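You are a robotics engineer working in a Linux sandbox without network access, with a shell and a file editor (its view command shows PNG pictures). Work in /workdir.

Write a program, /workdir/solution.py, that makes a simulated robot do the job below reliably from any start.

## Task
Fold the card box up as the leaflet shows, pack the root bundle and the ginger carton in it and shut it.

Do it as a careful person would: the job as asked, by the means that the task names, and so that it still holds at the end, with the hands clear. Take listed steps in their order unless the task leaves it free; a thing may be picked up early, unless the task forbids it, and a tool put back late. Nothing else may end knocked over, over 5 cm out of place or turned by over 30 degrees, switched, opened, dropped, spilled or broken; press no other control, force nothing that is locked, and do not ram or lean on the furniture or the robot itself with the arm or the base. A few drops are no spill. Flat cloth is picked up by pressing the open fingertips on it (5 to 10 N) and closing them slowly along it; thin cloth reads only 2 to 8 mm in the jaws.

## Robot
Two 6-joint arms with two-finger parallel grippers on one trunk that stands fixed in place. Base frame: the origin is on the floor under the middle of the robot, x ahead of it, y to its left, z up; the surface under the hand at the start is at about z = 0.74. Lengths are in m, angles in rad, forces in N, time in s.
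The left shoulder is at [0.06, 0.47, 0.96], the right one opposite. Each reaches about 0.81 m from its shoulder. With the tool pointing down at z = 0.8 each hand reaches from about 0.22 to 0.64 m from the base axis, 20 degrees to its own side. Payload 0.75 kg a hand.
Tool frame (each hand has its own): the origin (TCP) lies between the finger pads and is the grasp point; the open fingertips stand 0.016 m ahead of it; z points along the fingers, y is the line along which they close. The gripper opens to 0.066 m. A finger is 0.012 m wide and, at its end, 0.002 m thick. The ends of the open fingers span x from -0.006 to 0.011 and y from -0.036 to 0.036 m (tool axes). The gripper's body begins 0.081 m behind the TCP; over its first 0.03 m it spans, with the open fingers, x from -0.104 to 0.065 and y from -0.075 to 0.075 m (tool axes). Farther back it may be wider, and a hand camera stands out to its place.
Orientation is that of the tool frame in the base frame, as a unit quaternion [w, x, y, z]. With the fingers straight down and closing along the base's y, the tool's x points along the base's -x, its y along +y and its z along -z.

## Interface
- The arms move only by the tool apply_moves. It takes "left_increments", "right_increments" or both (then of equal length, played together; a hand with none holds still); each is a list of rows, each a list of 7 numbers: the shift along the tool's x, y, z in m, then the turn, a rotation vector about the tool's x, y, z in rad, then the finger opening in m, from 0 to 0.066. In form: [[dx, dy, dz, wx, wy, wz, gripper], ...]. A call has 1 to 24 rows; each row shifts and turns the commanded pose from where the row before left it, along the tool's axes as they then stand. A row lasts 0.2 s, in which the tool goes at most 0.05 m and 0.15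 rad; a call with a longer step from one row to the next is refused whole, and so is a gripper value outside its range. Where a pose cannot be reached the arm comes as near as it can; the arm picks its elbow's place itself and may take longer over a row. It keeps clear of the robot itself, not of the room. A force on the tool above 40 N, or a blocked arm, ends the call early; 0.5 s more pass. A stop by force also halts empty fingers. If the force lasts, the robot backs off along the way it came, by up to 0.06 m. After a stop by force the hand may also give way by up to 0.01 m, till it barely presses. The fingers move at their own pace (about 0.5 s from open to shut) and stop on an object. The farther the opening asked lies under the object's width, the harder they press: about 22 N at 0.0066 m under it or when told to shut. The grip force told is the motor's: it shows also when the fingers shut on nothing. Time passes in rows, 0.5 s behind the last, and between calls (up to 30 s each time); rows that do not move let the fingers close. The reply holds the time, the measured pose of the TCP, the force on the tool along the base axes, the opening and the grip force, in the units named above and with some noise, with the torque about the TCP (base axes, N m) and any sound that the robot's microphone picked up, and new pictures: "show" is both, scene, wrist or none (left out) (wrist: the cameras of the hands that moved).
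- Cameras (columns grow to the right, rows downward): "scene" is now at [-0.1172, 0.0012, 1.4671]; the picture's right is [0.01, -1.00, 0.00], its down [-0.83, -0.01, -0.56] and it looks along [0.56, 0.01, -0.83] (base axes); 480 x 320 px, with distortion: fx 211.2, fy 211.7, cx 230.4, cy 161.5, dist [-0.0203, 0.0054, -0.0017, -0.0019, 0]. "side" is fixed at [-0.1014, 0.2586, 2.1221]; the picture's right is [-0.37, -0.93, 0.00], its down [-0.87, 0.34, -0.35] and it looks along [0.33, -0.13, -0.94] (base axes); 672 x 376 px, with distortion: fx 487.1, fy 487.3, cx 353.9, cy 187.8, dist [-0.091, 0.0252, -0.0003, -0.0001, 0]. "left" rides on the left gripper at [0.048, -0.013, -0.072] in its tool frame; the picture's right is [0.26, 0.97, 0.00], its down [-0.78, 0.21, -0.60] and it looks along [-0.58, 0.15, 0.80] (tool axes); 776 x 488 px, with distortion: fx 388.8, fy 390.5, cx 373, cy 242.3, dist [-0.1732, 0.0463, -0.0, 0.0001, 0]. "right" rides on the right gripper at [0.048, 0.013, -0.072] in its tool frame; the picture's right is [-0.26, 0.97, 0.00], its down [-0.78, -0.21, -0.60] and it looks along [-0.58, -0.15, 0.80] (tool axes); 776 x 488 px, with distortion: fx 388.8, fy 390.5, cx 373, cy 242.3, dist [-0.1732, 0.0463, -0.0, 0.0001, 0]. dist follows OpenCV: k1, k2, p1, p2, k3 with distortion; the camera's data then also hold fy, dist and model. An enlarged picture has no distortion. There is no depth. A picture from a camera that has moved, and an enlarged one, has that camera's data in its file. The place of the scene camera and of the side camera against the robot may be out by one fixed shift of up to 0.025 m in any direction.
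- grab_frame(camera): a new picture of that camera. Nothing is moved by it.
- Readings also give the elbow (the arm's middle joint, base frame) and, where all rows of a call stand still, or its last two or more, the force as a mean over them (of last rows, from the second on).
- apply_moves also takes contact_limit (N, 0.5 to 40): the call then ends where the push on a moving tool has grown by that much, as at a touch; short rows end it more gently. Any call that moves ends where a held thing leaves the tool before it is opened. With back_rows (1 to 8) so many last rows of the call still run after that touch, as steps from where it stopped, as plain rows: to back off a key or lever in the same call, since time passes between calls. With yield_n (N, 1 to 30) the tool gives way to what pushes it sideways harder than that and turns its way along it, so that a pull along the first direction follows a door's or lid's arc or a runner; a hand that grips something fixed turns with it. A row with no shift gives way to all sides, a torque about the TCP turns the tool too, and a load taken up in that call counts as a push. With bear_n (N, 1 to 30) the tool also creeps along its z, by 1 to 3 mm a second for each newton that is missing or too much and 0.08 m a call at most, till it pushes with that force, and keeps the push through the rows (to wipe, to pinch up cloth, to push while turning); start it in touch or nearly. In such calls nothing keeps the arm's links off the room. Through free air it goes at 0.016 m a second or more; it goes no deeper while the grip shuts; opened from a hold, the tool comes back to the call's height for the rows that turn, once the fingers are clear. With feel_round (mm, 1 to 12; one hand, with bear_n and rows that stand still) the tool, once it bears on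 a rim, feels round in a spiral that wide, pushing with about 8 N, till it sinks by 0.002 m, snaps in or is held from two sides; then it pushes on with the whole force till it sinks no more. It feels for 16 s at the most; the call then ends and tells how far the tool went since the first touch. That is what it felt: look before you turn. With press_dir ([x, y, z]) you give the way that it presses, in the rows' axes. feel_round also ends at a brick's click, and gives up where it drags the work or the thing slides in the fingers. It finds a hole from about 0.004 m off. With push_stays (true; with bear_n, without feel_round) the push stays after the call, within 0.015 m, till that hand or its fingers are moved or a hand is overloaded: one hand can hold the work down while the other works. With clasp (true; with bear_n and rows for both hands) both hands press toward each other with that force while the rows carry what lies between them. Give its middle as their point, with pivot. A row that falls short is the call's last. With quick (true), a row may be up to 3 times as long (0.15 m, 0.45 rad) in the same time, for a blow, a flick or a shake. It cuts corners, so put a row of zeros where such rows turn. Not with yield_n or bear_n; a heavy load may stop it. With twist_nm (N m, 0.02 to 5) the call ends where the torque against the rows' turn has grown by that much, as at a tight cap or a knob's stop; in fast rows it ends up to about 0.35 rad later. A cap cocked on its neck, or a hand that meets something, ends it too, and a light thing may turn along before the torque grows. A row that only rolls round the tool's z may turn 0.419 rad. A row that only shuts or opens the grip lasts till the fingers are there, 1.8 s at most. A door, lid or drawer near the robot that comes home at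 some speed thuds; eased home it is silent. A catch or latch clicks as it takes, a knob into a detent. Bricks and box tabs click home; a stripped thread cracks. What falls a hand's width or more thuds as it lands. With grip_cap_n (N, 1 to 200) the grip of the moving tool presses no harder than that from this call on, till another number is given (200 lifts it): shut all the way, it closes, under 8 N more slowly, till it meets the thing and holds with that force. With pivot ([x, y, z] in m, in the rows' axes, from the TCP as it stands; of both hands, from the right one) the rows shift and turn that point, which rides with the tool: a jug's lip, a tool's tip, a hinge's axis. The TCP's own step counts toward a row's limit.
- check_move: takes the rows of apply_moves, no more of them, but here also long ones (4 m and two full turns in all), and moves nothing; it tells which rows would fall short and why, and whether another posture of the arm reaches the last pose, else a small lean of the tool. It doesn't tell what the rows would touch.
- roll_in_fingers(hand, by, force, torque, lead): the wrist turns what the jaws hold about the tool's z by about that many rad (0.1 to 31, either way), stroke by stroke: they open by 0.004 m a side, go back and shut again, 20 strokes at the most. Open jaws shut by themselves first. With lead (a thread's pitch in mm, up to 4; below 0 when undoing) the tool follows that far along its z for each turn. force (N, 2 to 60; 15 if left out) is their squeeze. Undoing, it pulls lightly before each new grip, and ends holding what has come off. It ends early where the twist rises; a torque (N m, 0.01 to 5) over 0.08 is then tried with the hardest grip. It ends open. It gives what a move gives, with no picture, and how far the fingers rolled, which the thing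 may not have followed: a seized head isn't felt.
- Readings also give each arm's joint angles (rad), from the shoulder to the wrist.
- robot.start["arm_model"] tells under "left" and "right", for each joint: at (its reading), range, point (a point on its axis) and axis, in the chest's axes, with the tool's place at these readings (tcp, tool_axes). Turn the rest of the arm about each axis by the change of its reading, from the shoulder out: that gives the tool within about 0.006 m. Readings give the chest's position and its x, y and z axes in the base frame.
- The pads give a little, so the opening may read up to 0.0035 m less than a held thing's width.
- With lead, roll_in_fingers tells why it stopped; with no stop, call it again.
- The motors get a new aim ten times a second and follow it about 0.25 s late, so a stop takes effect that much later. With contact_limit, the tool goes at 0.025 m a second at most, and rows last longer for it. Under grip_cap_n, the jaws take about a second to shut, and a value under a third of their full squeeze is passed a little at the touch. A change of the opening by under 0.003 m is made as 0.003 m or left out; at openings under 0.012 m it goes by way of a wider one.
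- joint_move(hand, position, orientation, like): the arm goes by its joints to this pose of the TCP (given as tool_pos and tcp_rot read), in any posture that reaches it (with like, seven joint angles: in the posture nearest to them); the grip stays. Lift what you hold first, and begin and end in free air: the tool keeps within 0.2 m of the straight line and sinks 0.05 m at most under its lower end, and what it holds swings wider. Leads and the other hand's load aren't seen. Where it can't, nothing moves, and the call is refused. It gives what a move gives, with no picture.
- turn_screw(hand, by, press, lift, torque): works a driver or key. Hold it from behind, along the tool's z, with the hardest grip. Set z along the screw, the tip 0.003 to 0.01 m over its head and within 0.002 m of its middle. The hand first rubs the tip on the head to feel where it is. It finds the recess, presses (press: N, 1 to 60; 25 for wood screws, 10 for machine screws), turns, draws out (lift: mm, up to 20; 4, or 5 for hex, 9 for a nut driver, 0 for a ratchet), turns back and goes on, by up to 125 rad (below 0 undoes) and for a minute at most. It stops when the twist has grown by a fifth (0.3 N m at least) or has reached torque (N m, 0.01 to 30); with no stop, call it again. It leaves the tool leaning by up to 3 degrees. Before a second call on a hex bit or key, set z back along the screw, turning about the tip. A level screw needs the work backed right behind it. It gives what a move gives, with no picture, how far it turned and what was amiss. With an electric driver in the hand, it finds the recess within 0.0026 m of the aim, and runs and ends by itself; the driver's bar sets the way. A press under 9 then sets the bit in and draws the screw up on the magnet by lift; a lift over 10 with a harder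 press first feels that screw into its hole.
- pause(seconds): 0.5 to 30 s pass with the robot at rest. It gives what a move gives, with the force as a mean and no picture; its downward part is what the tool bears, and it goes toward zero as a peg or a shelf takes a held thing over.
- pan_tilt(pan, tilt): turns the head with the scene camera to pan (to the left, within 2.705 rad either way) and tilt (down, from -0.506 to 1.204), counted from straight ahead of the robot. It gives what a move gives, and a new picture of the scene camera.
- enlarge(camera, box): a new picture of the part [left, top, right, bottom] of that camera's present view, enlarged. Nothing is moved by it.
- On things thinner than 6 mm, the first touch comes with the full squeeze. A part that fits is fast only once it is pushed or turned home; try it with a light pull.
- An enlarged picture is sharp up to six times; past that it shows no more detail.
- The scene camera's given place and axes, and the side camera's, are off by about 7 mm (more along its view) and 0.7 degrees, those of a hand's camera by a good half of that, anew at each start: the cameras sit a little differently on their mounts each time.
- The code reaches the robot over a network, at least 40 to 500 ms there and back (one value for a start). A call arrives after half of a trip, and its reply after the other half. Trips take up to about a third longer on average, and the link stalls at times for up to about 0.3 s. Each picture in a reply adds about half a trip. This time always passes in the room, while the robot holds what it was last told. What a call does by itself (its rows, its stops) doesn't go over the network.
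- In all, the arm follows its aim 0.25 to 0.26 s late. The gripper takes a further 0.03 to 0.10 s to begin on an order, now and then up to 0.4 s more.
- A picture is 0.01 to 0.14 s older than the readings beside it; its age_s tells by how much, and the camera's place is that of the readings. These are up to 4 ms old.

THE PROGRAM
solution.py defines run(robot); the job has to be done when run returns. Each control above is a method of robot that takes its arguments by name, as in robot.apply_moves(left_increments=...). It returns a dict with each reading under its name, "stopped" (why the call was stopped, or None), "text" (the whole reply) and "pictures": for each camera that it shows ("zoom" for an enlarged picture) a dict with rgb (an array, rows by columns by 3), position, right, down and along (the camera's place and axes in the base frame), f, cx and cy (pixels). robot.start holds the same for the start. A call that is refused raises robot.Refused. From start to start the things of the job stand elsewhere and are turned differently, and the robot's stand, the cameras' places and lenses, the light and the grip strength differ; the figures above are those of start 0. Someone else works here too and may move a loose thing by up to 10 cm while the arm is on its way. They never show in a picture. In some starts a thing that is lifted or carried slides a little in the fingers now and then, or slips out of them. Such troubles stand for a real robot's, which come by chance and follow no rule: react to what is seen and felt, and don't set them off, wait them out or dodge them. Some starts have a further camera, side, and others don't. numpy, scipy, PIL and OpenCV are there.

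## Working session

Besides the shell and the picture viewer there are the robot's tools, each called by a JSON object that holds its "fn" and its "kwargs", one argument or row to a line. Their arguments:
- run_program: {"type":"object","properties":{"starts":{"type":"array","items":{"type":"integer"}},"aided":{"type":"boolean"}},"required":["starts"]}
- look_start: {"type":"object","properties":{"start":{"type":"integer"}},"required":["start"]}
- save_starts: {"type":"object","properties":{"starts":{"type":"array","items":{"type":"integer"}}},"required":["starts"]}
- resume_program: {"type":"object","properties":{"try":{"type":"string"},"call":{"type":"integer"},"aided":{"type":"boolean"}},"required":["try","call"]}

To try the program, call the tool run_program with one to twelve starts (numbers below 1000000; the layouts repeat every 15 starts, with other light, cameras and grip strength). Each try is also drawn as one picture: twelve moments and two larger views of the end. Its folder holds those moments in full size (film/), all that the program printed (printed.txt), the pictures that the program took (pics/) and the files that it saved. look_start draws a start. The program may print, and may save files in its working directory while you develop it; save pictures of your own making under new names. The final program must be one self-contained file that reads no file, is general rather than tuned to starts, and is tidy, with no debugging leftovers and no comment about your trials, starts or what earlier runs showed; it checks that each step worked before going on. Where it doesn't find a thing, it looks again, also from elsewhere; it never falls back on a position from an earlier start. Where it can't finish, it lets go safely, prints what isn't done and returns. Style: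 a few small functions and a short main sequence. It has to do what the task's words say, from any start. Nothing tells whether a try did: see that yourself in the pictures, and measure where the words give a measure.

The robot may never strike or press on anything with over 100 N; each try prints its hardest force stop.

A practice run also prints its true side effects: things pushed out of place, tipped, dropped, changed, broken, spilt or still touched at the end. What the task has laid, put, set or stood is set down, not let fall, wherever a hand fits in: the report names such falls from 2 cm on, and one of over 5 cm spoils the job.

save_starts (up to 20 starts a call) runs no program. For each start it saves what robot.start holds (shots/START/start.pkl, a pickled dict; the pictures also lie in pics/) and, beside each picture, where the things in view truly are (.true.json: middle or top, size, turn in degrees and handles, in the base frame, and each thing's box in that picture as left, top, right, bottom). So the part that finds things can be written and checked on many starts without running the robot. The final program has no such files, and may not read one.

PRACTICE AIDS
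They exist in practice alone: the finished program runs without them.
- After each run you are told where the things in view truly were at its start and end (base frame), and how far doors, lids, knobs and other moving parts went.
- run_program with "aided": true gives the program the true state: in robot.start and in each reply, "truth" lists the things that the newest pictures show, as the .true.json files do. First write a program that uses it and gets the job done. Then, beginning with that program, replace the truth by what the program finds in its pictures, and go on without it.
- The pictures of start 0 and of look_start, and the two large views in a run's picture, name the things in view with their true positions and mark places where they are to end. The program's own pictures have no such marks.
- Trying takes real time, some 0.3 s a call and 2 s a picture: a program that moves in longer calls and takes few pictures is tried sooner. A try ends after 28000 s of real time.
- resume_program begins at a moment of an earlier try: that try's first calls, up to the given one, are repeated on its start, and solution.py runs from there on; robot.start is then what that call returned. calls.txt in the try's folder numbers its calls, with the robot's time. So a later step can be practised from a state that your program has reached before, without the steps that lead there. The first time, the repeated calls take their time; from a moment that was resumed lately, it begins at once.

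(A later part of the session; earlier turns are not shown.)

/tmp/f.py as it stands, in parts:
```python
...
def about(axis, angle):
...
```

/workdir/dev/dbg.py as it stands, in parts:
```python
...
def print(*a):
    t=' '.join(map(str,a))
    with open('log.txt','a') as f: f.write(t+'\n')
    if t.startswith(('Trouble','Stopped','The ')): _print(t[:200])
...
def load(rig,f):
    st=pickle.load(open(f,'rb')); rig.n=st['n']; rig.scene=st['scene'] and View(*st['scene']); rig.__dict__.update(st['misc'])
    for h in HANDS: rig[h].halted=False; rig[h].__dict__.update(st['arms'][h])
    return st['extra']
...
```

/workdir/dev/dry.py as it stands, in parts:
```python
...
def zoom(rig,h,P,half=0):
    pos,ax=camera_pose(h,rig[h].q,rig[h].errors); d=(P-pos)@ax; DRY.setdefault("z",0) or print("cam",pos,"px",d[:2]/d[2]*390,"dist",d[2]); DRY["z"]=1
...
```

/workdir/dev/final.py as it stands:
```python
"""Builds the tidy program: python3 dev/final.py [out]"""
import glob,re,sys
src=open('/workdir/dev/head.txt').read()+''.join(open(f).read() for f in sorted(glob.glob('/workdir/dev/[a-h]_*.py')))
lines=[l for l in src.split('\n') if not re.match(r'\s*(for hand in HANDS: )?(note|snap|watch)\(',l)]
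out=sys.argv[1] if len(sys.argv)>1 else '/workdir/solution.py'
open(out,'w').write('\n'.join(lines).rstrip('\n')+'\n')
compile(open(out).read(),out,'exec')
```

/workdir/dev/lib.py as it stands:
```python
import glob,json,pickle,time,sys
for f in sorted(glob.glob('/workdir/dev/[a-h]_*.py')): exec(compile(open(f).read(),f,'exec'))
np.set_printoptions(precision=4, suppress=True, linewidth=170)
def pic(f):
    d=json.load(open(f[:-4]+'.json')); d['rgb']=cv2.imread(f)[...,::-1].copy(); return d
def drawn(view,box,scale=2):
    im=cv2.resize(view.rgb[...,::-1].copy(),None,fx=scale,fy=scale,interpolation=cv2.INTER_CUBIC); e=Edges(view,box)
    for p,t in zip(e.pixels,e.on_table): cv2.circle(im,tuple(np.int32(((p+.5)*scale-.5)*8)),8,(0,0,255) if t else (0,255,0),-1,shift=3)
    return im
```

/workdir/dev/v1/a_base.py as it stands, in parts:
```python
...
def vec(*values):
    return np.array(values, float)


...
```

```bash
cd /workdir; python3 dev/final.py; head -30 solution.py; tail -25 solution.py
```

```text
"""Fold the card box as its leaflet shows, pack the root bundle and the ginger carton, and shut the lid.

The flat blank first serves as a measure by which both arms and the cameras are calibrated. After that, each crease
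is folded by one hand while the other holds the box. A model of the folding box is fitted to the head camera's
picture after every step, and a step that has not come out right is done again. STEPS, at the end, gives the order.
"""
import contextlib
import itertools

import numpy as np
import cv2
from scipy import ndimage
from scipy.optimize import least_squares
from scipy.spatial.transform import Rotation

HANDS = ("left", "right")
SIDE = {"left": 1.0, "right": -1.0}
TABLE = 0.74
CARD = 0.003
UP = np.array([0.0, 0.0, 1.0])


class Failed(Exception):
    """A step of the job could not be completed."""


class Slipped(Failed):
    """The robot felt a held thing give way between the fingers."""


        felt_shut = attempt(rig, press_lid, box)
        survey(rig, box, {"lid": 91})
        if felt_shut and box.angles["lid"] > 80:
            return
    raise Failed("the lid does not stay shut")


STEPS = [("find the box", calibrate), ("put the two items aside", clear_table), ("lay the flat box ready", place_blank),
         ("fold the sides up", sides_up), ("fold the ears in", ears_in), ("roll the front wall over", front_wall),
         ("fold the lid's wings and flap", wings_and_flap), ("fold the back wall up", back_wall),
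         ("pack the root bundle and the ginger carton", pack), ("shut the lid", shut)]


def run(robot):
    rig, box = Rig(robot), Box(np.zeros(3))
    for number, (_, step) in enumerate(STEPS):
        try:
            park(rig)
            step(rig, box)
        except (Failed, ValueError, cv2.error) as trouble:
            withdraw(rig)
            attempt(rig, go_aside, HANDS)
            print("Stopped: %s. Not done: %s." % (trouble, "; ".join(name for name, _ in STEPS[number:])))
            return
    print("The box is folded, packed and shut.")
```

{"fn": "run_program", "kwargs": {
  "starts": [100,101,102,103,104,105,106,107,108,109,110,111]
}}

```text
start 100: the program ran to its end; ended at 1068 s after 452 calls; force stops 0; side effects: none; picture: runs/052_start100/film.png
truly, at the start (base frame, m): card box middle [0.457, -0.029, 0.741], turned -163.0 degrees; root bundle middle [0.342, 0.324, 0.751], turned 21.0 degrees; card box inside top [0.457, -0.031, 0.743], turned -163.0 degrees; ginger carton middle [0.592, -0.373, 0.75], turned 58.0 degrees; card box right back ear middle [0.391, -0.155, 0.741], turned to 0.0 degrees (shut 90.0, open 0.0); card box right side middle [0.361, -0.059, 0.741], turned to -0.0 degrees (shut 90.0, open 0.0); card box right lid wing middle [0.43, -0.247, 0.741], turned to 0.0 degrees (shut 90.0, open 0.0); card box back wall middle [0.487, -0.126, 0.741], turned to -0.0 degrees (shut 90.0, open 0.0); card box right front ear middle [0.33, 0.038, 0.741], turned to -0.0 degrees (shut 90.0, open 0.0); card box lid middle [0.516, -0.217, 0.741], turned to 0.0 degrees (shut 90.0, open 0.0); card box inner wall middle [0.411, 0.119, 0.741], turned to 0.0 degrees (shut 90.0, open 0.0); card box front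 wall middle [0.427, 0.067, 0.741], turned to -0.0 degrees (shut 90.0, open 0.0); card box wall top middle [0.419, 0.093, 0.741], turned to -0.0 degrees (shut 90.0, open 0.0); card box left back ear middle [0.583, -0.095, 0.741], turned to 0.0 degrees (shut 90.0, open 0.0); card box left side middle [0.553, 0.001, 0.741], turned to -0.0 degrees (shut 90.0, open 0.0); card box lid flap middle [0.543, -0.303, 0.741], turned to 0.0 degrees (shut 90.0, open 0.0)
truly, at the end (base frame, m): card box middle [0.44, -0.002, 0.741], turned 89.0 degrees; root bundle middle [0.435, 0.026, 0.754], turned -2.0 degrees; card box inside top [0.438, -0.002, 0.743], turned 89.0 degrees; ginger carton middle [0.432, -0.044, 0.753], turned 0.0 degrees
truly, parts that move: card box right back ear turns from 90 (shut) to 0 (open) degrees: 0 at the start, -17.4 to 151.4 on the way, 90 at the end; card box right side turns from 90 (shut) to 0 (open) degrees: -0 at the start, -0 to 142.3 on the way, 89.6 at the end; card box right lid wing turns from 90 (shut) to 0 (open) degrees: 0 at the start, -0.1 to 103.2 on the way, 87.8 at the end; card box back wall turns from 90 (shut) to 0 (open) degrees: -0 at the start, -2 to 90.5 on the way, 90.5 at the end; card box right front ear turns from 90 (shut) to 0 (open) degrees: -0 at the start, -17.4 to 149.3 on the way, 89.6 at the end; card box lid turns from 90 (shut) to 0 (open) degrees: 0 at the start, -0.9 to 92.7 on the way, 92.7 at the end; card box inner wall turns from 90 (shut) to 0 (open) degrees: 0 at the start, 0 to 109.8 on the way, 97.4 at the end; card box front wall turns from 90 (shut) to 0 (open) degrees: -0 at the start, -0 to 91 on the way, 89.5 at the end
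The box is folded, packed and shut.

start 101: the program ran to its end; ended at 1182 s after 464 calls; force stops 0; side effects: none; picture: runs/052_start101/film.png
truly, at the start (base frame, m): card box middle [0.377, 0.064, 0.741], turned 26.0 degrees; root bundle middle [0.38, 0.434, 0.751], turned -105.0 degrees; card box inside top [0.376, 0.066, 0.743], turned 26.0 degrees; ginger carton middle [0.513, -0.336, 0.75], turned -149.0 degrees; card box left front ear middle [0.331, -0.072, 0.741], turned to -0.0 degrees (shut 90.0, open 0.0); card box front wall middle [0.421, -0.026, 0.741], turned to -0.0 degrees (shut 90.0, open 0.0); card box wall top middle [0.433, -0.051, 0.741], turned to -0.0 degrees (shut 90.0, open 0.0); card box inner wall middle [0.444, -0.075, 0.741], turned to 0.0 degrees (shut 90.0, open 0.0); card box left side middle [0.286, 0.021, 0.741], turned to -0.0 degrees (shut 90.0, open 0.0); card box right front ear middle [0.512, 0.016, 0.741], turned to -0.0 degrees (shut 90.0, open 0.0); card box left back ear middle [0.243, 0.111, 0.741], turned to 0.0 degrees (shut 90.0, open 0.0); card box back wall middle [0.333, 0.155, 0.741], turned to -0.0 degrees (shut 90.0, open 0.0); card box right side middle [0.468, 0.108, 0.741], turned to -0.0 degrees (shut 90.0, open 0.0); card box lid middle [0.292, 0.241, 0.741], turned to 0.0 degrees (shut 90.0, open 0.0); card box left lid wing middle [0.209, 0.205, 0.741], turned to 0.0 degrees (shut 90.0, open 0.0); card box right back ear middle [0.424, 0.198, 0.741], turned to 0.0 degrees (shut 90.0, open 0.0)
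truly, at the end (base frame, m): card box middle [0.439, -0.004, 0.741], turned 89.0 degrees; root bundle middle [0.437, 0.023, 0.754], turned 179.0 degrees; card box inside top [0.438, -0.004, 0.743], turned 89.0 degrees; ginger carton middle [0.429, -0.042, 0.753], turned 180.0 degrees; box leaflet middle [0.606, 0.383, 0.873], turned -89.0 degrees
truly, parts that move: card box left front ear turns from 90 (shut) to 0 (open) degrees: -0 at the start, -13.1 to 152.3 on the way, 89.6 at the end; card box front wall turns from 90 (shut) to 0 (open) degrees: -0 at the start, -0 to 90.9 on the way, 89.5 at the end; card box wall top turns from 90 (shut) to 0 (open) degrees: -0 at the start, -0.1 to 98.6 on the way, 81.1 at the end; card box inner wall turns from 90 (shut) to 0 (open) degrees: 0 at the start, 0 to 100.3 on the way, 98 at the end; card box left side turns from 90 (shut) to 0 (open) degrees: -0 at the start, -0 to 140.8 on the way, 89.1 at the end; card box right front ear turns from 90 (shut) to 0 (open) degrees: -0 at the start, -16.8 to 149.3 on the way, 89.6 at the end; card box left back ear turns from 90 (shut) to 0 (open) degrees: 0 at the start, -13.1 to 149 on the way, 90 at the end; card box back wall turns from 90 (shut) to 0 (open) degrees: -0 at the start, -1.8 to 90.5 on the way, 90.5 at the end
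The box is folded, packed and shut.

start 102: the program ran to its end; ended at 963 s after 434 calls; force stops 0; side effects: none; picture: runs/052_start102/film.png
truly, at the start (base frame, m): card box middle [0.343, -0.003, 0.741], turned -110.0 degrees; root bundle middle [0.362, 0.239, 0.751], turned -68.0 degrees; card box inside top [0.344, -0.004, 0.743], turned -110.0 degrees; ginger carton middle [0.372, -0.256, 0.75], turned -83.0 degrees; card box left side middle [0.378, 0.091, 0.741], turned to -0.0 degrees (shut 90.0, open 0.0); card box left back ear middle [0.472, 0.056, 0.741], turned to 0.0 degrees (shut 90.0, open 0.0); card box left front ear middle [0.282, 0.127, 0.741], turned to -0.0 degrees (shut 90.0, open 0.0); card box right side middle [0.308, -0.097, 0.741], turned to -0.0 degrees (shut 90.0, open 0.0); card box right back ear middle [0.402, -0.132, 0.741], turned to 0.0 degrees (shut 90.0, open 0.0); card box back wall middle [0.437, -0.038, 0.741], turned to -0.0 degrees (shut 90.0, open 0.0); card box front wall middle [0.248, 0.032, 0.741], turned to -0.0 degrees (shut 90.0, open 0.0); card box wall top middle [0.223, 0.042, 0.741], turned to -0.0 degrees (shut 90.0, open 0.0); card box left lid wing middle [0.561, 0.012, 0.741], turned to 0.0 degrees (shut 90.0, open 0.0); card box right front ear middle [0.212, -0.061, 0.741], turned to -0.0 degrees (shut 90.0, open 0.0); card box inner wall middle [0.197, 0.051, 0.741], turned to 0.0 degrees (shut 90.0, open 0.0); card box right lid wing middle [0.498, -0.157, 0.741], turned to 0.0 degrees (shut 90.0, open 0.0)
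truly, at the end (base frame, m): card box middle [0.439, 0.003, 0.741], turned 91.0 degrees; root bundle middle [0.432, 0.031, 0.754], turned -1.0 degrees; card box inside top [0.437, 0.003, 0.743], turned 91.0 degrees; ginger carton middle [0.432, -0.041, 0.753], turned -177.0 degrees
truly, parts that move: card box left side turns from 90 (shut) to 0 (open) degrees: -0 at the start, -0 to 143.5 on the way, 89.5 at the end; card box left back ear turns from 90 (shut) to 0 (open) degrees: 0 at the start, -20.7 to 150.2 on the way, 90 at the end; card box left front ear turns from 90 (shut) to 0 (open) degrees: -0 at the start, -20.8 to 152 on the way, 89.6 at the end; card box right side turns from 90 (shut) to 0 (open) degrees: -0 at the start, -0 to 141.2 on the way, 89.5 at the end; card box right back ear turns from 90 (shut) to 0 (open) degrees: 0 at the start, -13.9 to 147.5 on the way, 90 at the end; card box back wall turns from 90 (shut) to 0 (open) degrees: -0 at the start, -1.2 to 90.5 on the way, 90.5 at the end; card box front wall turns from 90 (shut) to 0 (open) degrees: -0 at the start, -0 to 90.8 on the way, 89.5 at the end; card box wall top turns from 90 (shut) to 0 (open) degrees: -0 at the start, -0 to 98.6 on the way, 82 at the end
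Trouble: the box has slipped in the fingers
The box is folded, packed and shut.

start 103: the program ran to its end; ended at 1068 s after 460 calls; force stops 1, the hardest at 40 N; side effects: none; picture: runs/052_start103/film.png
truly, at the start (base frame, m): card box middle [0.285, 0.094, 0.741], turned -97.0 degrees; root bundle middle [0.488, 0.332, 0.751], turned 52.0 degrees; card box inside top [0.287, 0.093, 0.743], turned -97.0 degrees; ginger carton middle [0.369, -0.083, 0.75], turned -7.0 degrees; card box right side middle [0.273, -0.006, 0.741], turned to -0.0 degrees (shut 90.0, open 0.0); card box right back ear middle [0.373, -0.018, 0.741], turned to 0.0 degrees (shut 90.0, open 0.0); card box left side middle [0.297, 0.194, 0.741], turned to -0.0 degrees (shut 90.0, open 0.0); card box right front ear middle [0.172, 0.006, 0.741], turned to -0.0 degrees (shut 90.0, open 0.0); card box left back ear middle [0.397, 0.181, 0.741], turned to 0.0 degrees (shut 90.0, open 0.0); card box back wall middle [0.385, 0.082, 0.741], turned to -0.0 degrees (shut 90.0, open 0.0); card box front wall middle [0.185, 0.106, 0.741], turned to -0.0 degrees (shut 90.0, open 0.0); card box left front ear middle [0.196, 0.206, 0.741], turned to -0.0 degrees (shut 90.0, open 0.0); card box right lid wing middle [0.472, -0.02, 0.741], turned to 0.0 degrees (shut 90.0, open 0.0); card box left lid wing middle [0.494, 0.16, 0.741], turned to 0.0 degrees (shut 90.0, open 0.0); card box lid middle [0.48, 0.07, 0.741], turned to 0.0 degrees (shut 90.0, open 0.0); card box lid flap middle [0.57, 0.059, 0.741], turned to 0.0 degrees (shut 90.0, open 0.0)
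truly, at the end (base frame, m): card box middle [0.435, -0.005, 0.741], turned 89.0 degrees; root bundle middle [0.43, 0.027, 0.754], turned -2.0 degrees; card box inside top [0.433, -0.005, 0.743], turned 89.0 degrees; ginger carton middle [0.424, -0.038, 0.753], turned -3.0 degrees
truly, parts that move: card box right side turns from 90 (shut) to 0 (open) degrees: -0 at the start, -0.2 to 143 on the way, 89.4 at the end; card box right back ear turns from 90 (shut) to 0 (open) degrees: 0 at the start, -19.4 to 148.2 on the way, 89.9 at the end; card box left side turns from 90 (shut) to 0 (open) degrees: -0 at the start, -0 to 142.2 on the way, 89.4 at the end; card box right front ear turns from 90 (shut) to 0 (open) degrees: -0 at the start, -19.5 to 149.9 on the way, 89.6 at the end; card box left back ear turns from 90 (shut) to 0 (open) degrees: 0 at the start, -17.2 to 149 on the way, 89.9 at the end; card box back wall turns from 90 (shut) to 0 (open) degrees: -0 at the start, -2.9 to 90.5 on the way, 90.4 at the end; card box front wall turns from 90 (shut) to 0 (open) degrees: -0 at the start, -0 to 90.8 on the way, 89.5 at the end; card box left front ear turns from 90 (shut) to 0 (open) degrees: -0 at the start, -17.2 to 151.2 on the way, 89.6 at the end
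Trouble: stopped in row 1 (right hand): the force on the tool passed its limit at 40 N (the readings are from after the stop); the commanded pose is now the measured one
The side+ stands at only 5 degrees.
The box is folded, packed and shut.

start 104: the program ran to its end; ended at 1208 s after 463 calls; force stops 0; side effects: none; picture: runs/052_start104/film.png
truly, at the start (base frame, m): card box middle [0.401, 0.038, 0.741], turned 8.0 degrees; root bundle middle [0.316, 0.432, 0.751], turned -160.0 degrees; card box inside top [0.401, 0.04, 0.743], turned 8.0 degrees; ginger carton middle [0.449, -0.339, 0.75], turned -29.0 degrees; card box lid middle [0.373, 0.232, 0.741], turned to 0.0 degrees (shut 90.0, open 0.0); card box left front ear middle [0.316, -0.078, 0.741], turned to -0.0 degrees (shut 90.0, open 0.0); card box left lid wing middle [0.284, 0.222, 0.741], turned to 0.0 degrees (shut 90.0, open 0.0); card box back wall middle [0.387, 0.138, 0.741], turned to -0.0 degrees (shut 90.0, open 0.0); card box inner wall middle [0.423, -0.116, 0.741], turned to 0.0 degrees (shut 90.0, open 0.0); card box wall top middle [0.42, -0.089, 0.741], turned to -0.0 degrees (shut 90.0, open 0.0); card box front wall middle [0.416, -0.062, 0.741], turned to -0.0 degrees (shut 90.0, open 0.0); card box right lid wing middle [0.462, 0.248, 0.741], turned to 0.0 degrees (shut 90.0, open 0.0); card box left back ear middle [0.288, 0.123, 0.741], turned to 0.0 degrees (shut 90.0, open 0.0); card box lid flap middle [0.361, 0.322, 0.741], turned to 0.0 degrees (shut 90.0, open 0.0); card box right back ear middle [0.487, 0.151, 0.741], turned to 0.0 degrees (shut 90.0, open 0.0); card box left side middle [0.302, 0.024, 0.741], turned to -0.0 degrees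 (shut 90.0, open 0.0)
truly, at the end (base frame, m): card box middle [0.434, -0.001, 0.741], turned 90.0 degrees; root bundle middle [0.432, 0.027, 0.754], turned -180.0 degrees; card box inside top [0.433, -0.001, 0.743], turned 90.0 degrees; ginger carton middle [0.427, -0.045, 0.753], turned 2.0 degrees; box leaflet middle [0.6, 0.38, 0.873], turned -81.0 degrees
truly, parts that move: card box lid turns from 90 (shut) to 0 (open) degrees: 0 at the start, -1.5 to 91.7 on the way, 91.7 at the end; card box left front ear turns from 90 (shut) to 0 (open) degrees: -0 at the start, -24.8 to 150.5 on the way, 89.6 at the end; card box left lid wing turns from 90 (shut) to 0 (open) degrees: 0 at the start, -0.1 to 109.8 on the way, 87.7 at the end; card box back wall turns from 90 (shut) to 0 (open) degrees: -0 at the start, -2.8 to 90.5 on the way, 90.4 at the end; card box inner wall turns from 90 (shut) to 0 (open) degrees: 0 at the start, 0 to 109.4 on the way, 98.4 at the end; card box wall top turns from 90 (shut) to 0 (open) degrees: -0 at the start, -0.1 to 98.5 on the way, 80.6 at the end; card box front wall turns from 90 (shut) to 0 (open) degrees: -0 at the start, -0 to 90.7 on the way, 89.5 at the end; card box right lid wing turns from 90 (shut) to 0 (open) degrees: 0 at the start, 0 to 107.8 on the way, 87.7 at the end
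The box is folded, packed and shut.

start 105: the program ran to its end; ended at 1102 s after 465 calls; force stops 0; side effects: none; picture: runs/052_start105/film.png
truly, at the start (base frame, m): card box middle [0.341, -0.044, 0.741], turned -34.0 degrees; root bundle middle [0.417, 0.337, 0.751], turned -37.0 degrees; card box inside top [0.342, -0.043, 0.743], turned -34.0 degrees; ginger carton middle [0.377, -0.327, 0.75], turned -145.0 degrees; card box left back ear middle [0.314, 0.095, 0.741], turned to 0.0 degrees (shut 90.0, open 0.0); card box left lid wing middle [0.378, 0.171, 0.741], turned to 0.0 degrees (shut 90.0, open 0.0); card box back wall middle [0.397, 0.039, 0.741], turned to -0.0 degrees (shut 90.0, open 0.0); card box lid middle [0.451, 0.118, 0.741], turned to 0.0 degrees (shut 90.0, open 0.0); card box left side middle [0.258, 0.012, 0.741], turned to -0.0 degrees (shut 90.0, open 0.0); card box lid flap middle [0.502, 0.193, 0.741], turned to 0.0 degrees (shut 90.0, open 0.0); card box right front ear middle [0.366, -0.186, 0.741], turned to -0.0 degrees (shut 90.0, open 0.0); card box wall top middle [0.269, -0.15, 0.741], turned to -0.0 degrees (shut 90.0, open 0.0); card box front wall middle [0.284, -0.128, 0.741], turned to -0.0 degrees (shut 90.0, open 0.0); card box inner wall middle [0.254, -0.173, 0.741], turned to 0.0 degrees (shut 90.0, open 0.0); card box right lid wing middle [0.527, 0.07, 0.741], turned to 0.0 degrees (shut 90.0, open 0.0); card box right back ear middle [0.48, -0.018, 0.741], turned to 0.0 degrees (shut 90.0, open 0.0)
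truly, at the end (base frame, m): card box middle [0.446, 0.001, 0.741], turned 90.0 degrees; root bundle middle [0.441, 0.03, 0.754], turned -2.0 degrees; card box inside top [0.444, 0.001, 0.743], turned 90.0 degrees; ginger carton middle [0.436, -0.038, 0.753], turned -179.0 degrees
truly, parts that move: card box left back ear turns from 90 (shut) to 0 (open) degrees: 0 at the start, -13.7 to 150.6 on the way, 90 at the end; card box left lid wing turns from 90 (shut) to 0 (open) degrees: 0 at the start, -0.1 to 99.5 on the way, 87.8 at the end; card box back wall turns from 90 (shut) to 0 (open) degrees: -0 at the start, -1.7 to 90.5 on the way, 90.5 at the end; card box lid turns from 90 (shut) to 0 (open) degrees: 0 at the start, -0.7 to 92.7 on the way, 92.7 at the end; card box left side turns from 90 (shut) to 0 (open) degrees: -0 at the start, -0 to 141.1 on the way, 89.5 at the end; card box lid flap turns from 90 (shut) to 0 (open) degrees: 0 at the start, 0 to 172 on the way, 103.5 at the end; card box right front ear turns from 90 (shut) to 0 (open) degrees: -0 at the start, -20 to 150.8 on the way, 89.6 at the end; card box wall top turns from 90 (shut) to 0 (open) degrees: -0 at the start, -0 to 98.5 on the way, 81.4 at the end
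The box is folded, packed and shut.

start 106: the program ran to its end; ended at 1006 s after 445 calls; force stops 0; side effects: none; picture: runs/052_start106/film.png
truly, at the start (base frame, m): card box middle [0.344, -0.172, 0.741], turned -18.0 degrees; root bundle middle [0.353, 0.226, 0.751], turned -121.0 degrees; card box inside top [0.345, -0.171, 0.743], turned -18.0 degrees; ginger carton middle [0.346, -0.404, 0.75], turned 20.0 degrees; card box right front ear middle [0.408, -0.301, 0.741], turned to -0.0 degrees (shut 90.0, open 0.0); card box inner wall middle [0.296, -0.32, 0.741], turned to 0.0 degrees (shut 90.0, open 0.0); card box wall top middle [0.304, -0.294, 0.741], turned to -0.0 degrees (shut 90.0, open 0.0); card box front wall middle [0.313, -0.268, 0.741], turned to -0.0 degrees (shut 90.0, open 0.0); card box right side middle [0.44, -0.204, 0.741], turned to -0.0 degrees (shut 90.0, open 0.0); card box left lid wing middle [0.321, 0.045, 0.741], turned to 0.0 degrees (shut 90.0, open 0.0); card box left back ear middle [0.28, -0.046, 0.741], turned to 0.0 degrees (shut 90.0, open 0.0); card box lid middle [0.405, 0.014, 0.741], turned to 0.0 degrees (shut 90.0, open 0.0); card box left front ear middle [0.217, -0.238, 0.741], turned to -0.0 degrees (shut 90.0, open 0.0); card box back wall middle [0.376, -0.077, 0.741], turned to -0.0 degrees (shut 90.0, open 0.0); card box lid flap middle [0.434, 0.1, 0.741], turned to 0.0 degrees (shut 90.0, open 0.0); card box left side middle [0.249, -0.141, 0.741], turned to -0.0 degrees (shut 90.0, open 0.0)
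truly, at the end (base frame, m): card box middle [0.448, -0.002, 0.741], turned 89.0 degrees; root bundle middle [0.446, 0.026, 0.754], turned -2.0 degrees; card box inside top [0.447, -0.002, 0.743], turned 89.0 degrees; ginger carton middle [0.441, -0.043, 0.753], turned 1.0 degrees
truly, parts that move: card box right front ear turns from 90 (shut) to 0 (open) degrees: -0 at the start, -11.2 to 151.5 on the way, 89.6 at the end; card box inner wall turns from 90 (shut) to 0 (open) degrees: 0 at the start, 0 to 106.6 on the way, 98.3 at the end; card box wall top turns from 90 (shut) to 0 (open) degrees: -0 at the start, -0 to 98.9 on the way, 80.8 at the end; card box front wall turns from 90 (shut) to 0 (open) degrees: -0 at the start, -0 to 91.2 on the way, 89.5 at the end; card box right side turns from 90 (shut) to 0 (open) degrees: -0 at the start, -0 to 139.9 on the way, 89.8 at the end; card box left lid wing turns from 90 (shut) to 0 (open) degrees: 0 at the start, -0.1 to 102.8 on the way, 87.8 at the end; card box left back ear turns from 90 (shut) to 0 (open) degrees: 0 at the start, -13.5 to 149.1 on the way, 90 at the end; card box lid turns from 90 (shut) to 0 (open) degrees: 0 at the start, -0.9 to 92.6 on the way, 92.6 at the end
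The box is folded, packed and shut.

start 107: the program ran to its end; ended at 1270 s after 476 calls; force stops 0; side effects: none; picture: runs/052_start107/film.png
truly, at the start (base frame, m): card box middle [0.499, 0.013, 0.741], turned 9.0 degrees; root bundle middle [0.47, 0.422, 0.751], turned -89.0 degrees; card box inside top [0.499, 0.015, 0.743], turned 9.0 degrees; ginger carton middle [0.331, -0.305, 0.75], turned 144.0 degrees; card box left front ear middle [0.416, -0.104, 0.741], turned to -0.0 degrees (shut 90.0, open 0.0); card box left side middle [0.4, -0.003, 0.741], turned to -0.0 degrees (shut 90.0, open 0.0); card box left lid wing middle [0.377, 0.195, 0.741], turned to 0.0 degrees (shut 90.0, open 0.0); card box left back ear middle [0.383, 0.096, 0.741], turned to 0.0 degrees (shut 90.0, open 0.0); card box front wall middle [0.515, -0.086, 0.741], turned to -0.0 degrees (shut 90.0, open 0.0); card box wall top middle [0.52, -0.113, 0.741], turned to -0.0 degrees (shut 90.0, open 0.0); card box inner wall middle [0.524, -0.14, 0.741], turned to 0.0 degrees (shut 90.0, open 0.0); card box lid middle [0.467, 0.207, 0.741], turned to 0.0 degrees (shut 90.0, open 0.0); card box back wall middle [0.482, 0.112, 0.741], turned to -0.0 degrees (shut 90.0, open 0.0); card box lid flap middle [0.452, 0.296, 0.741], turned to 0.0 degrees (shut 90.0, open 0.0); card box right lid wing middle [0.556, 0.224, 0.741], turned to 0.0 degrees (shut 90.0, open 0.0); card box right front ear middle [0.615, -0.072, 0.741], turned to -0.0 degrees (shut 90.0, open 0.0)
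truly, at the end (base frame, m): card box middle [0.439, -0.005, 0.741], turned 88.0 degrees; root bundle middle [0.437, 0.025, 0.754], turned -3.0 degrees; card box inside top [0.437, -0.005, 0.743], turned 88.0 degrees; ginger carton middle [0.432, -0.05, 0.753], turned -179.0 degrees
truly, parts that move: card box left front ear turns from 90 (shut) to 0 (open) degrees: -0 at the start, -16.3 to 150.6 on the way, 89.6 at the end; card box left side turns from 90 (shut) to 0 (open) degrees: -0 at the start, -0 to 142 on the way, 89.3 at the end; card box left lid wing turns from 90 (shut) to 0 (open) degrees: 0 at the start, -0.1 to 108.6 on the way, 87.7 at the end; card box left back ear turns from 90 (shut) to 0 (open) degrees: 0 at the start, -16.3 to 146.1 on the way, 89.9 at the end; card box front wall turns from 90 (shut) to 0 (open) degrees: -0 at the start, -0.8 to 90.9 on the way, 89.5 at the end; card box wall top turns from 90 (shut) to 0 (open) degrees: -0 at the start, -0.1 to 98.8 on the way, 80.4 at the end; card box inner wall turns from 90 (shut) to 0 (open) degrees: 0 at the start, 0 to 108.9 on the way, 98.6 at the end; card box lid turns from 90 (shut) to 0 (open) degrees: 0 at the start, -0.3 to 91.7 on the way, 91.7 at the end
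The side- stands at only 36 degrees.
The box is folded, packed and shut.

start 108: the program ran to its end; ended at 1227 s after 494 calls; force stops 0; side effects: none; picture: runs/052_start108/film.png
truly, at the start (base frame, m): card box middle [0.312, -0.006, 0.741], turned -72.0 degrees; root bundle middle [0.394, 0.244, 0.751], turned -130.0 degrees; card box inside top [0.313, -0.005, 0.743], turned -72.0 degrees; ginger carton middle [0.518, -0.225, 0.75], turned 176.0 degrees; card box left back ear middle [0.376, 0.121, 0.741], turned to 0.0 degrees (shut 90.0, open 0.0); card box left lid wing middle [0.474, 0.141, 0.741], turned to 0.0 degrees (shut 90.0, open 0.0); card box left side middle [0.281, 0.09, 0.741], turned to -0.0 degrees (shut 90.0, open 0.0); card box right side middle [0.342, -0.101, 0.741], turned to -0.0 degrees (shut 90.0, open 0.0); card box back wall middle [0.407, 0.025, 0.741], turned to -0.0 degrees (shut 90.0, open 0.0); card box right front ear middle [0.245, -0.133, 0.741], turned to -0.0 degrees (shut 90.0, open 0.0); card box lid middle [0.498, 0.054, 0.741], turned to 0.0 degrees (shut 90.0, open 0.0); card box right back ear middle [0.438, -0.071, 0.741], turned to 0.0 degrees (shut 90.0, open 0.0); card box front wall middle [0.216, -0.036, 0.741], turned to -0.0 degrees (shut 90.0, open 0.0); card box wall top middle [0.19, -0.045, 0.741], turned to -0.0 degrees (shut 90.0, open 0.0); card box left front ear middle [0.183, 0.059, 0.741], turned to -0.0 degrees (shut 90.0, open 0.0); card box inner wall middle [0.164, -0.053, 0.741], turned to 0.0 degrees (shut 90.0, open 0.0)
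truly, at the end (base frame, m): card box middle [0.44, -0.002, 0.741], turned 91.0 degrees; root bundle middle [0.437, 0.027, 0.754], turned -180.0 degrees; card box inside top [0.438, -0.002, 0.743], turned 91.0 degrees; ginger carton middle [0.433, -0.038, 0.753], turned -179.0 degrees; box leaflet middle [0.654, 0.437, 0.873], turned -86.0 degrees
truly, parts that move: card box left back ear turns from 90 (shut) to 0 (open) degrees: 0 at the start, -10.4 to 151.6 on the way, 90 at the end; card box left lid wing turns from 90 (shut) to 0 (open) degrees: 0 at the start, 0 to 104.5 on the way, 87.8 at the end; card box left side turns from 90 (shut) to 0 (open) degrees: -0 at the start, -0 to 139.5 on the way, 89.5 at the end; card box right side turns from 90 (shut) to 0 (open) degrees: -0 at the start, -0.1 to 144.8 on the way, 89.8 at the end; card box back wall turns from 90 (shut) to 0 (open) degrees: -0 at the start, -2.3 to 90.5 on the way, 90.5 at the end; card box right front ear turns from 90 (shut) to 0 (open) degrees: -0 at the start, -24.3 to 149.6 on the way, 89.6 at the end; card box lid turns from 90 (shut) to 0 (open) degrees: 0 at the start, -1.1 to 92.5 on the way, 92.5 at the end; card box right back ear turns from 90 (shut) to 0 (open) degrees: 0 at the start, -24.3 to 148.6 on the way, 90 at the end
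The side- stands at only 1 degrees.
The back stands at only 18 degrees.
The box is folded, packed and shut.

start 109: the program ran to its end; ended at 1102 s after 490 calls; force stops 0; side effects: none; picture: runs/052_start109/film.png
truly, at the start (base frame, m): card box middle [0.39, -0.046, 0.741], turned 149.0 degrees; root bundle middle [0.448, 0.329, 0.751], turned -25.0 degrees; card box inside top [0.39, -0.047, 0.743], turned 149.0 degrees; ginger carton middle [0.389, -0.373, 0.75], turned 39.0 degrees; card box left lid wing middle [0.364, -0.263, 0.741], turned to 0.0 degrees (shut 90.0, open 0.0); card box left back ear middle [0.424, -0.184, 0.741], turned to 0.0 degrees (shut 90.0, open 0.0); card box lid middle [0.289, -0.214, 0.741], turned to 0.0 degrees (shut 90.0, open 0.0); card box back wall middle [0.338, -0.132, 0.741], turned to -0.0 degrees (shut 90.0, open 0.0); card box lid flap middle [0.242, -0.291, 0.741], turned to 0.0 degrees (shut 90.0, open 0.0); card box left side middle [0.477, -0.098, 0.741], turned to -0.0 degrees (shut 90.0, open 0.0); card box right side middle [0.304, 0.006, 0.741], turned to -0.0 degrees (shut 90.0, open 0.0); card box right front ear middle [0.358, 0.094, 0.741], turned to -0.0 degrees (shut 90.0, open 0.0); card box right lid wing middle [0.21, -0.17, 0.741], turned to 0.0 degrees (shut 90.0, open 0.0); card box right back ear middle [0.253, -0.08, 0.741], turned to 0.0 degrees (shut 90.0, open 0.0); card box front wall middle [0.443, 0.04, 0.741], turned to -0.0 degrees (shut 90.0, open 0.0); card box wall top middle [0.457, 0.064, 0.741], turned to -0.0 degrees (shut 90.0, open 0.0)
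truly, at the end (base frame, m): card box middle [0.436, -0.013, 0.741], turned 90.0 degrees; root bundle middle [0.432, 0.033, 0.754], turned 0.0 degrees; card box inside top [0.434, -0.013, 0.743], turned 90.0 degrees; ginger carton middle [0.426, -0.042, 0.753], turned 1.0 degrees
truly, parts that move: card box left lid wing turns from 90 (shut) to 0 (open) degrees: 0 at the start, 0 to 103.8 on the way, 87.7 at the end; card box left back ear turns from 90 (shut) to 0 (open) degrees: 0 at the start, -19.2 to 147.2 on the way, 89.9 at the end; card box lid turns from 90 (shut) to 0 (open) degrees: 0 at the start, -1.1 to 91.8 on the way, 91.8 at the end; card box back wall turns from 90 (shut) to 0 (open) degrees: -0 at the start, -2.3 to 90.5 on the way, 90.4 at the end; card box lid flap turns from 90 (shut) to 0 (open) degrees: 0 at the start, 0 to 172 on the way, 103.3 at the end; card box left side turns from 90 (shut) to 0 (open) degrees: -0 at the start, -0 to 143 on the way, 89.4 at the end; card box right side turns from 90 (shut) to 0 (open) degrees: -0 at the start, -0.1 to 143.5 on the way, 89.4 at the end; card box right front ear turns from 90 (shut) to 0 (open) degrees: -0 at the start, -20.8 to 150.5 on the way, 89.6 at the end
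The box is folded, packed and shut.

start 110: the program ran to its end; ended at 1099 s after 470 calls; force stops 0; side effects: none; picture: runs/052_start110/film.png
truly, at the start (base frame, m): card box middle [0.347, 0.075, 0.741], turned -6.0 degrees; root bundle middle [0.424, 0.53, 0.751], turned -148.0 degrees; card box inside top [0.348, 0.076, 0.743], turned -6.0 degrees; ginger carton middle [0.361, -0.216, 0.75], turned -127.0 degrees; card box front wall middle [0.337, -0.026, 0.741], turned to -0.0 degrees (shut 90.0, open 0.0); card box wall top middle [0.335, -0.053, 0.741], turned to -0.0 degrees (shut 90.0, open 0.0); card box inner wall middle [0.332, -0.08, 0.741], turned to 0.0 degrees (shut 90.0, open 0.0); card box right front ear middle [0.437, -0.037, 0.741], turned to -0.0 degrees (shut 90.0, open 0.0); card box left front ear middle [0.237, -0.017, 0.741], turned to -0.0 degrees (shut 90.0, open 0.0); card box right side middle [0.448, 0.065, 0.741], turned to -0.0 degrees (shut 90.0, open 0.0); card box left side middle [0.247, 0.085, 0.741], turned to -0.0 degrees (shut 90.0, open 0.0); card box lid middle [0.367, 0.27, 0.741], turned to 0.0 degrees (shut 90.0, open 0.0); card box left lid wing middle [0.277, 0.282, 0.741], turned to 0.0 degrees (shut 90.0, open 0.0); card box back wall middle [0.357, 0.175, 0.741], turned to -0.0 degrees (shut 90.0, open 0.0); card box left back ear middle [0.257, 0.184, 0.741], turned to 0.0 degrees (shut 90.0, open 0.0); card box right back ear middle [0.457, 0.164, 0.741], turned to 0.0 degrees (shut 90.0, open 0.0)
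truly, at the end (base frame, m): card box middle [0.442, 0.002, 0.741], turned 90.0 degrees; root bundle middle [0.438, 0.033, 0.754], turned 0.0 degrees; card box inside top [0.44, 0.002, 0.743], turned 90.0 degrees; ginger carton middle [0.433, -0.029, 0.753], turned -180.0 degrees
truly, parts that move: card box front wall turns from 90 (shut) to 0 (open) degrees: -0 at the start, -0 to 91 on the way, 89.5 at the end; card box wall top turns from 90 (shut) to 0 (open) degrees: -0 at the start, -0.1 to 98.8 on the way, 80.4 at the end; card box inner wall turns from 90 (shut) to 0 (open) degrees: 0 at the start, -0.3 to 109.2 on the way, 98.6 at the end; card box right front ear turns from 90 (shut) to 0 (open) degrees: -0 at the start, -17.7 to 147.1 on the way, 89.6 at the end; card box left front ear turns from 90 (shut) to 0 (open) degrees: -0 at the start, -12.9 to 150.9 on the way, 89.6 at the end; card box right side turns from 90 (shut) to 0 (open) degrees: -0 at the start, -0 to 142.4 on the way, 89.9 at the end; card box left side turns from 90 (shut) to 0 (open) degrees: -0 at the start, -0 to 140.7 on the way, 89.5 at the end; card box lid turns from 90 (shut) to 0 (open) degrees: 0 at the start, -1.3 to 92.6 on the way, 92.6 at the end
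Trouble: the item is not in the left hand
The box is folded, packed and shut.

start 111: the program ran to its end; ended at 1063 s after 433 calls; force stops 0; side effects: none; picture: runs/052_start111/film.png
truly, at the start (base frame, m): card box middle [0.327, 0.07, 0.741], turned -150.0 degrees; root bundle middle [0.342, 0.496, 0.751], turned -3.0 degrees; card box inside top [0.328, 0.068, 0.743], turned -150.0 degrees; ginger carton middle [0.462, -0.283, 0.75], turned 165.0 degrees; card box right back ear middle [0.291, -0.068, 0.741], turned to 0.0 degrees (shut 90.0, open 0.0); card box back wall middle [0.378, -0.018, 0.741], turned to -0.0 degrees (shut 90.0, open 0.0); card box right lid wing middle [0.349, -0.148, 0.741], turned to 0.0 degrees (shut 90.0, open 0.0); card box lid middle [0.426, -0.1, 0.741], turned to 0.0 degrees (shut 90.0, open 0.0); card box right side middle [0.24, 0.019, 0.741], turned to -0.0 degrees (shut 90.0, open 0.0); card box left lid wing middle [0.505, -0.057, 0.741], turned to 0.0 degrees (shut 90.0, open 0.0); card box lid flap middle [0.471, -0.179, 0.741], turned to 0.0 degrees (shut 90.0, open 0.0); card box left back ear middle [0.464, 0.033, 0.741], turned to 0.0 degrees (shut 90.0, open 0.0); card box left front ear middle [0.363, 0.209, 0.741], turned to -0.0 degrees (shut 90.0, open 0.0); card box left side middle [0.414, 0.12, 0.741], turned to -0.0 degrees (shut 90.0, open 0.0); card box wall top middle [0.263, 0.18, 0.741], turned to -0.0 degrees (shut 90.0, open 0.0); card box front wall middle [0.277, 0.157, 0.741], turned to -0.0 degrees (shut 90.0, open 0.0)
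truly, at the end (base frame, m): card box middle [0.442, -0.004, 0.741], turned 90.0 degrees; root bundle middle [0.436, 0.026, 0.754], turned -1.0 degrees; card box inside top [0.44, -0.004, 0.743], turned 90.0 degrees; ginger carton middle [0.433, -0.041, 0.753], turned -179.0 degrees; box leaflet middle [0.643, 0.408, 0.873], turned -93.0 degrees
truly, parts that move: card box right back ear turns from 90 (shut) to 0 (open) degrees: 0 at the start, -22.4 to 149.3 on the way, 90 at the end; card box back wall turns from 90 (shut) to 0 (open) degrees: -0 at the start, -2.3 to 90.5 on the way, 90.5 at the end; card box right lid wing turns from 90 (shut) to 0 (open) degrees: 0 at the start, 0 to 108.9 on the way, 87.7 at the end; card box lid turns from 90 (shut) to 0 (open) degrees: 0 at the start, -1.2 to 91.6 on the way, 91.6 at the end; card box right side turns from 90 (shut) to 0 (open) degrees: -0 at the start, -0 to 144.1 on the way, 89.3 at the end; card box left lid wing turns from 90 (shut) to 0 (open) degrees: 0 at the start, 0 to 103.7 on the way, 87.7 at the end; card box lid flap turns from 90 (shut) to 0 (open) degrees: 0 at the start, 0 to 172 on the way, 103.2 at the end; card box left back ear turns from 90 (shut) to 0 (open) degrees: 0 at the start, -15 to 148.8 on the way, 90 at the end
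The side- stands at only 38 degrees.
The box is folded, packed and shut.
```

```bash
cd /workdir; cat > dev/t9.py <<'E'
import sys,glob,pickle
sys.path.insert(0,'/workdir/dev')
from lib import *
for run in sorted(glob.glob('runs/051_*')):
    out=[]
    looks={int(f[-6:-3]):f for f in glob.glob(run+'/look*.pk')}
    for f in sorted(glob.glob(run+'/held*.pk')):
        d=pickle.load(open(f,'rb')); tip,R=d['pose']; n=int(f[-6:-3])
        if abs(tip[1])>0.1 or tip[2]>0.77: continue
        L=pickle.load(open(looks[max(k for k in looks if k<n)],'rb')); bp=L['tr']['pose']
        B=about(2,-bp[2])
        out.append('[tip %s '%np.round(B@(tip-d['off']-vec(*bp[:2],0))*1000)[:2]+' '.join('%s%s'%(t['name'][0],np.round(B@(np.array(t['centre'])-vec(*bp[:2],0))*1000)[:2]) for t in d['truth'])+']')
    print(run[9:],' '.join(out))
E
python3 dev/t9.py; python3 - <<'E'
import json,glob
for s in (11,14,3,6):
    for f in sorted(glob.glob('/workdir/shots/%d/**/*.true.json'%s,recursive=True)):
        T=json.load(open(f)); T=T if isinstance(T,list) else T.get('things',T)
        r=[(t['centre'],t['yaw']) for t in T if 'leaflet' in t['name']]
        if r: print(s,r); break
T=json.load(open(glob.glob('/workdir/shots/0/**/*scene.true.json',recursive=True)[0])); print([t for t in T if t['name'] in('root bundle','ginger carton')])
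E
cat > dev/ends.py <<'E'
import sys,glob,cv2,numpy as np
ims=[]
for r in sorted(glob.glob('/workdir/runs/%s_*'%sys.argv[1])):
    im=cv2.resize(cv2.imread(sorted(glob.glob(r+'/pics/*zoom.png'))[-1]),(480,320)); cv2.putText(im,r.split('_')[-1],(5,22),0,0.7,(0,255,255),2); ims.append(im)
while len(ims)%4: ims.append(ims[0]*0)
cv2.imwrite('/tmp/m.png',np.vstack([np.hstack(ims[i:i+4]) for i in range(0,len(ims),4)]))
E
python3 dev/ends.py 052
```

```text
start15 [tip [31.  3.] r[32.  5.] g[-501.  -75.]] [tip [-34.   6.] r[30.  6.] g[-34.   6.]]
start17 [tip [-34.   5.] r[488.  15.] g[-33.  10.]] [tip [33.  6.] r[35.  6.] g[-30.  10.]]
start19 [tip [32.  7.] r[32.  7.] g[-491.   11.]] [tip [-34.   5.] r[29.  7.] g[-33.   5.]]
start20 [tip [-34.   7.] r[526. -71.] g[-34.  12.]] [tip [31.  6.] r[32.  5.] g[-30.  13.]]
start21 [tip [-31.   4.] r[497.  14.] g[-32.   9.]] [tip [32.  7.] r[32.  8.] g[-31.   9.]]
start22 [tip [-32.   6.] r[488.  21.] g[-33.   8.]] [tip [30.  8.] r[30. 10.] g[-31.   8.]]
start24 [tip [-32.   8.] r[489.  27.] g[-31.   7.]] [tip [32.  7.] r[31.  7.] g[-32.   8.]]
start25 [tip [-34.   6.] r[489.  17.] g[-33.   9.]] [tip [32.  6.] r[32.  8.] g[-30.   9.]]
start26 [tip [-33.   5.] r[489.  17.] g[-31.  10.]] [tip [31.  5.] r[31.  5.] g[-29.  10.]]
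start28 [tip [164. 109.] r[-396.    4.] g[165. 105.]] [tip [165. 108.] r[-396.    4.] g[166. 104.]] [tip [-31.   5.] r[491.  17.] g[-32.  10.]] [tip [32.  5.] r[32.  9.] g[-30.  10.]]
start29 [tip [-33.   5.] r[442. -38.] g[-33.   7.]] [tip [32.  5.] r[32.  4.] g[-29.   7.]]
start38 [tip [33.  6.] r[32.  8.] g[-491.   27.]] [tip [-30.   5.] r[31.  8.] g[-31.  13.]]
14 [([0.6, 0.38, 0.873], -81.0)]
6 [([0.643, 0.408, 0.873], -93.0)]Traceback (most recent call last):
  File "<stdin>", line 7, in <module>
TypeError: string indices must be integers, not 'str'
```

View /tmp/m.png

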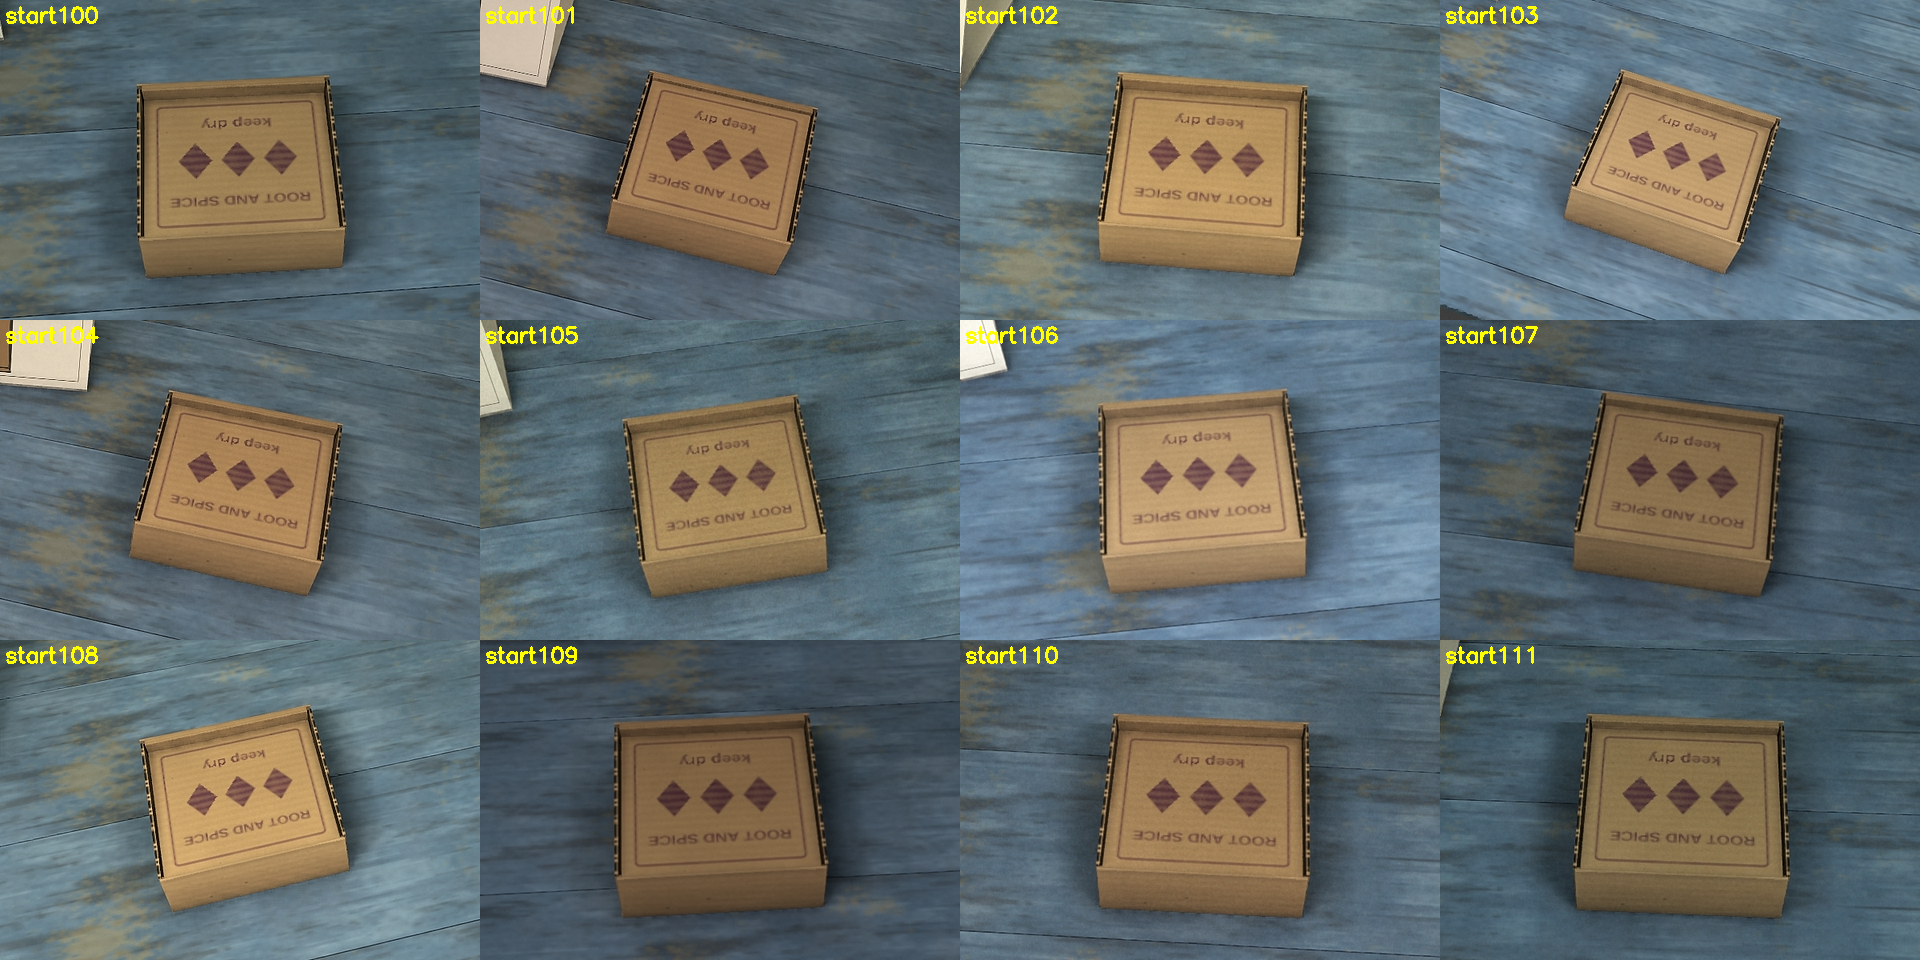

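```bash
cd /workdir; ls runs/052_start107/pics | tail -22 | tr '\n' ' '; python3 - <<'E'
import glob,cv2,numpy as np
rows=[]
for r in ('052_start107','052_start109','051_start22'):
    fs=sorted(glob.glob('/workdir/runs/%s/pics/*left.png'%r))
    import json
    fs=[f for f in fs if abs(json.load(open(f[:-4]+'.json'))['position'][1])<0.25 and json.load(open(f[:-4]+'.json'))['position'][2]>0.98][-2:]
    ims=[]
    for f in fs:
        im=cv2.imread(f); cv2.putText(im,f[14:],(5,22),0,0.7,(0,255,255),2); ims.append(im)
    rows.append(np.hstack(ims))
cv2.imwrite('/tmp/m.png',np.vstack(rows))
E
```

```text
476_left.json 476_left.png 481_left.json 481_left.png 489_left.json 489_left.png 491_zoom.json 491_zoom.png 493_zoom.json 493_zoom.png 497_zoom.json 497_zoom.png 502_zoom.json 502_zoom.png 508_zoom.json 508_zoom.png 520_zoom.json 520_zoom.png 522_zoom.json 522_zoom.png 530_zoom.json 530_zoom.png 
```

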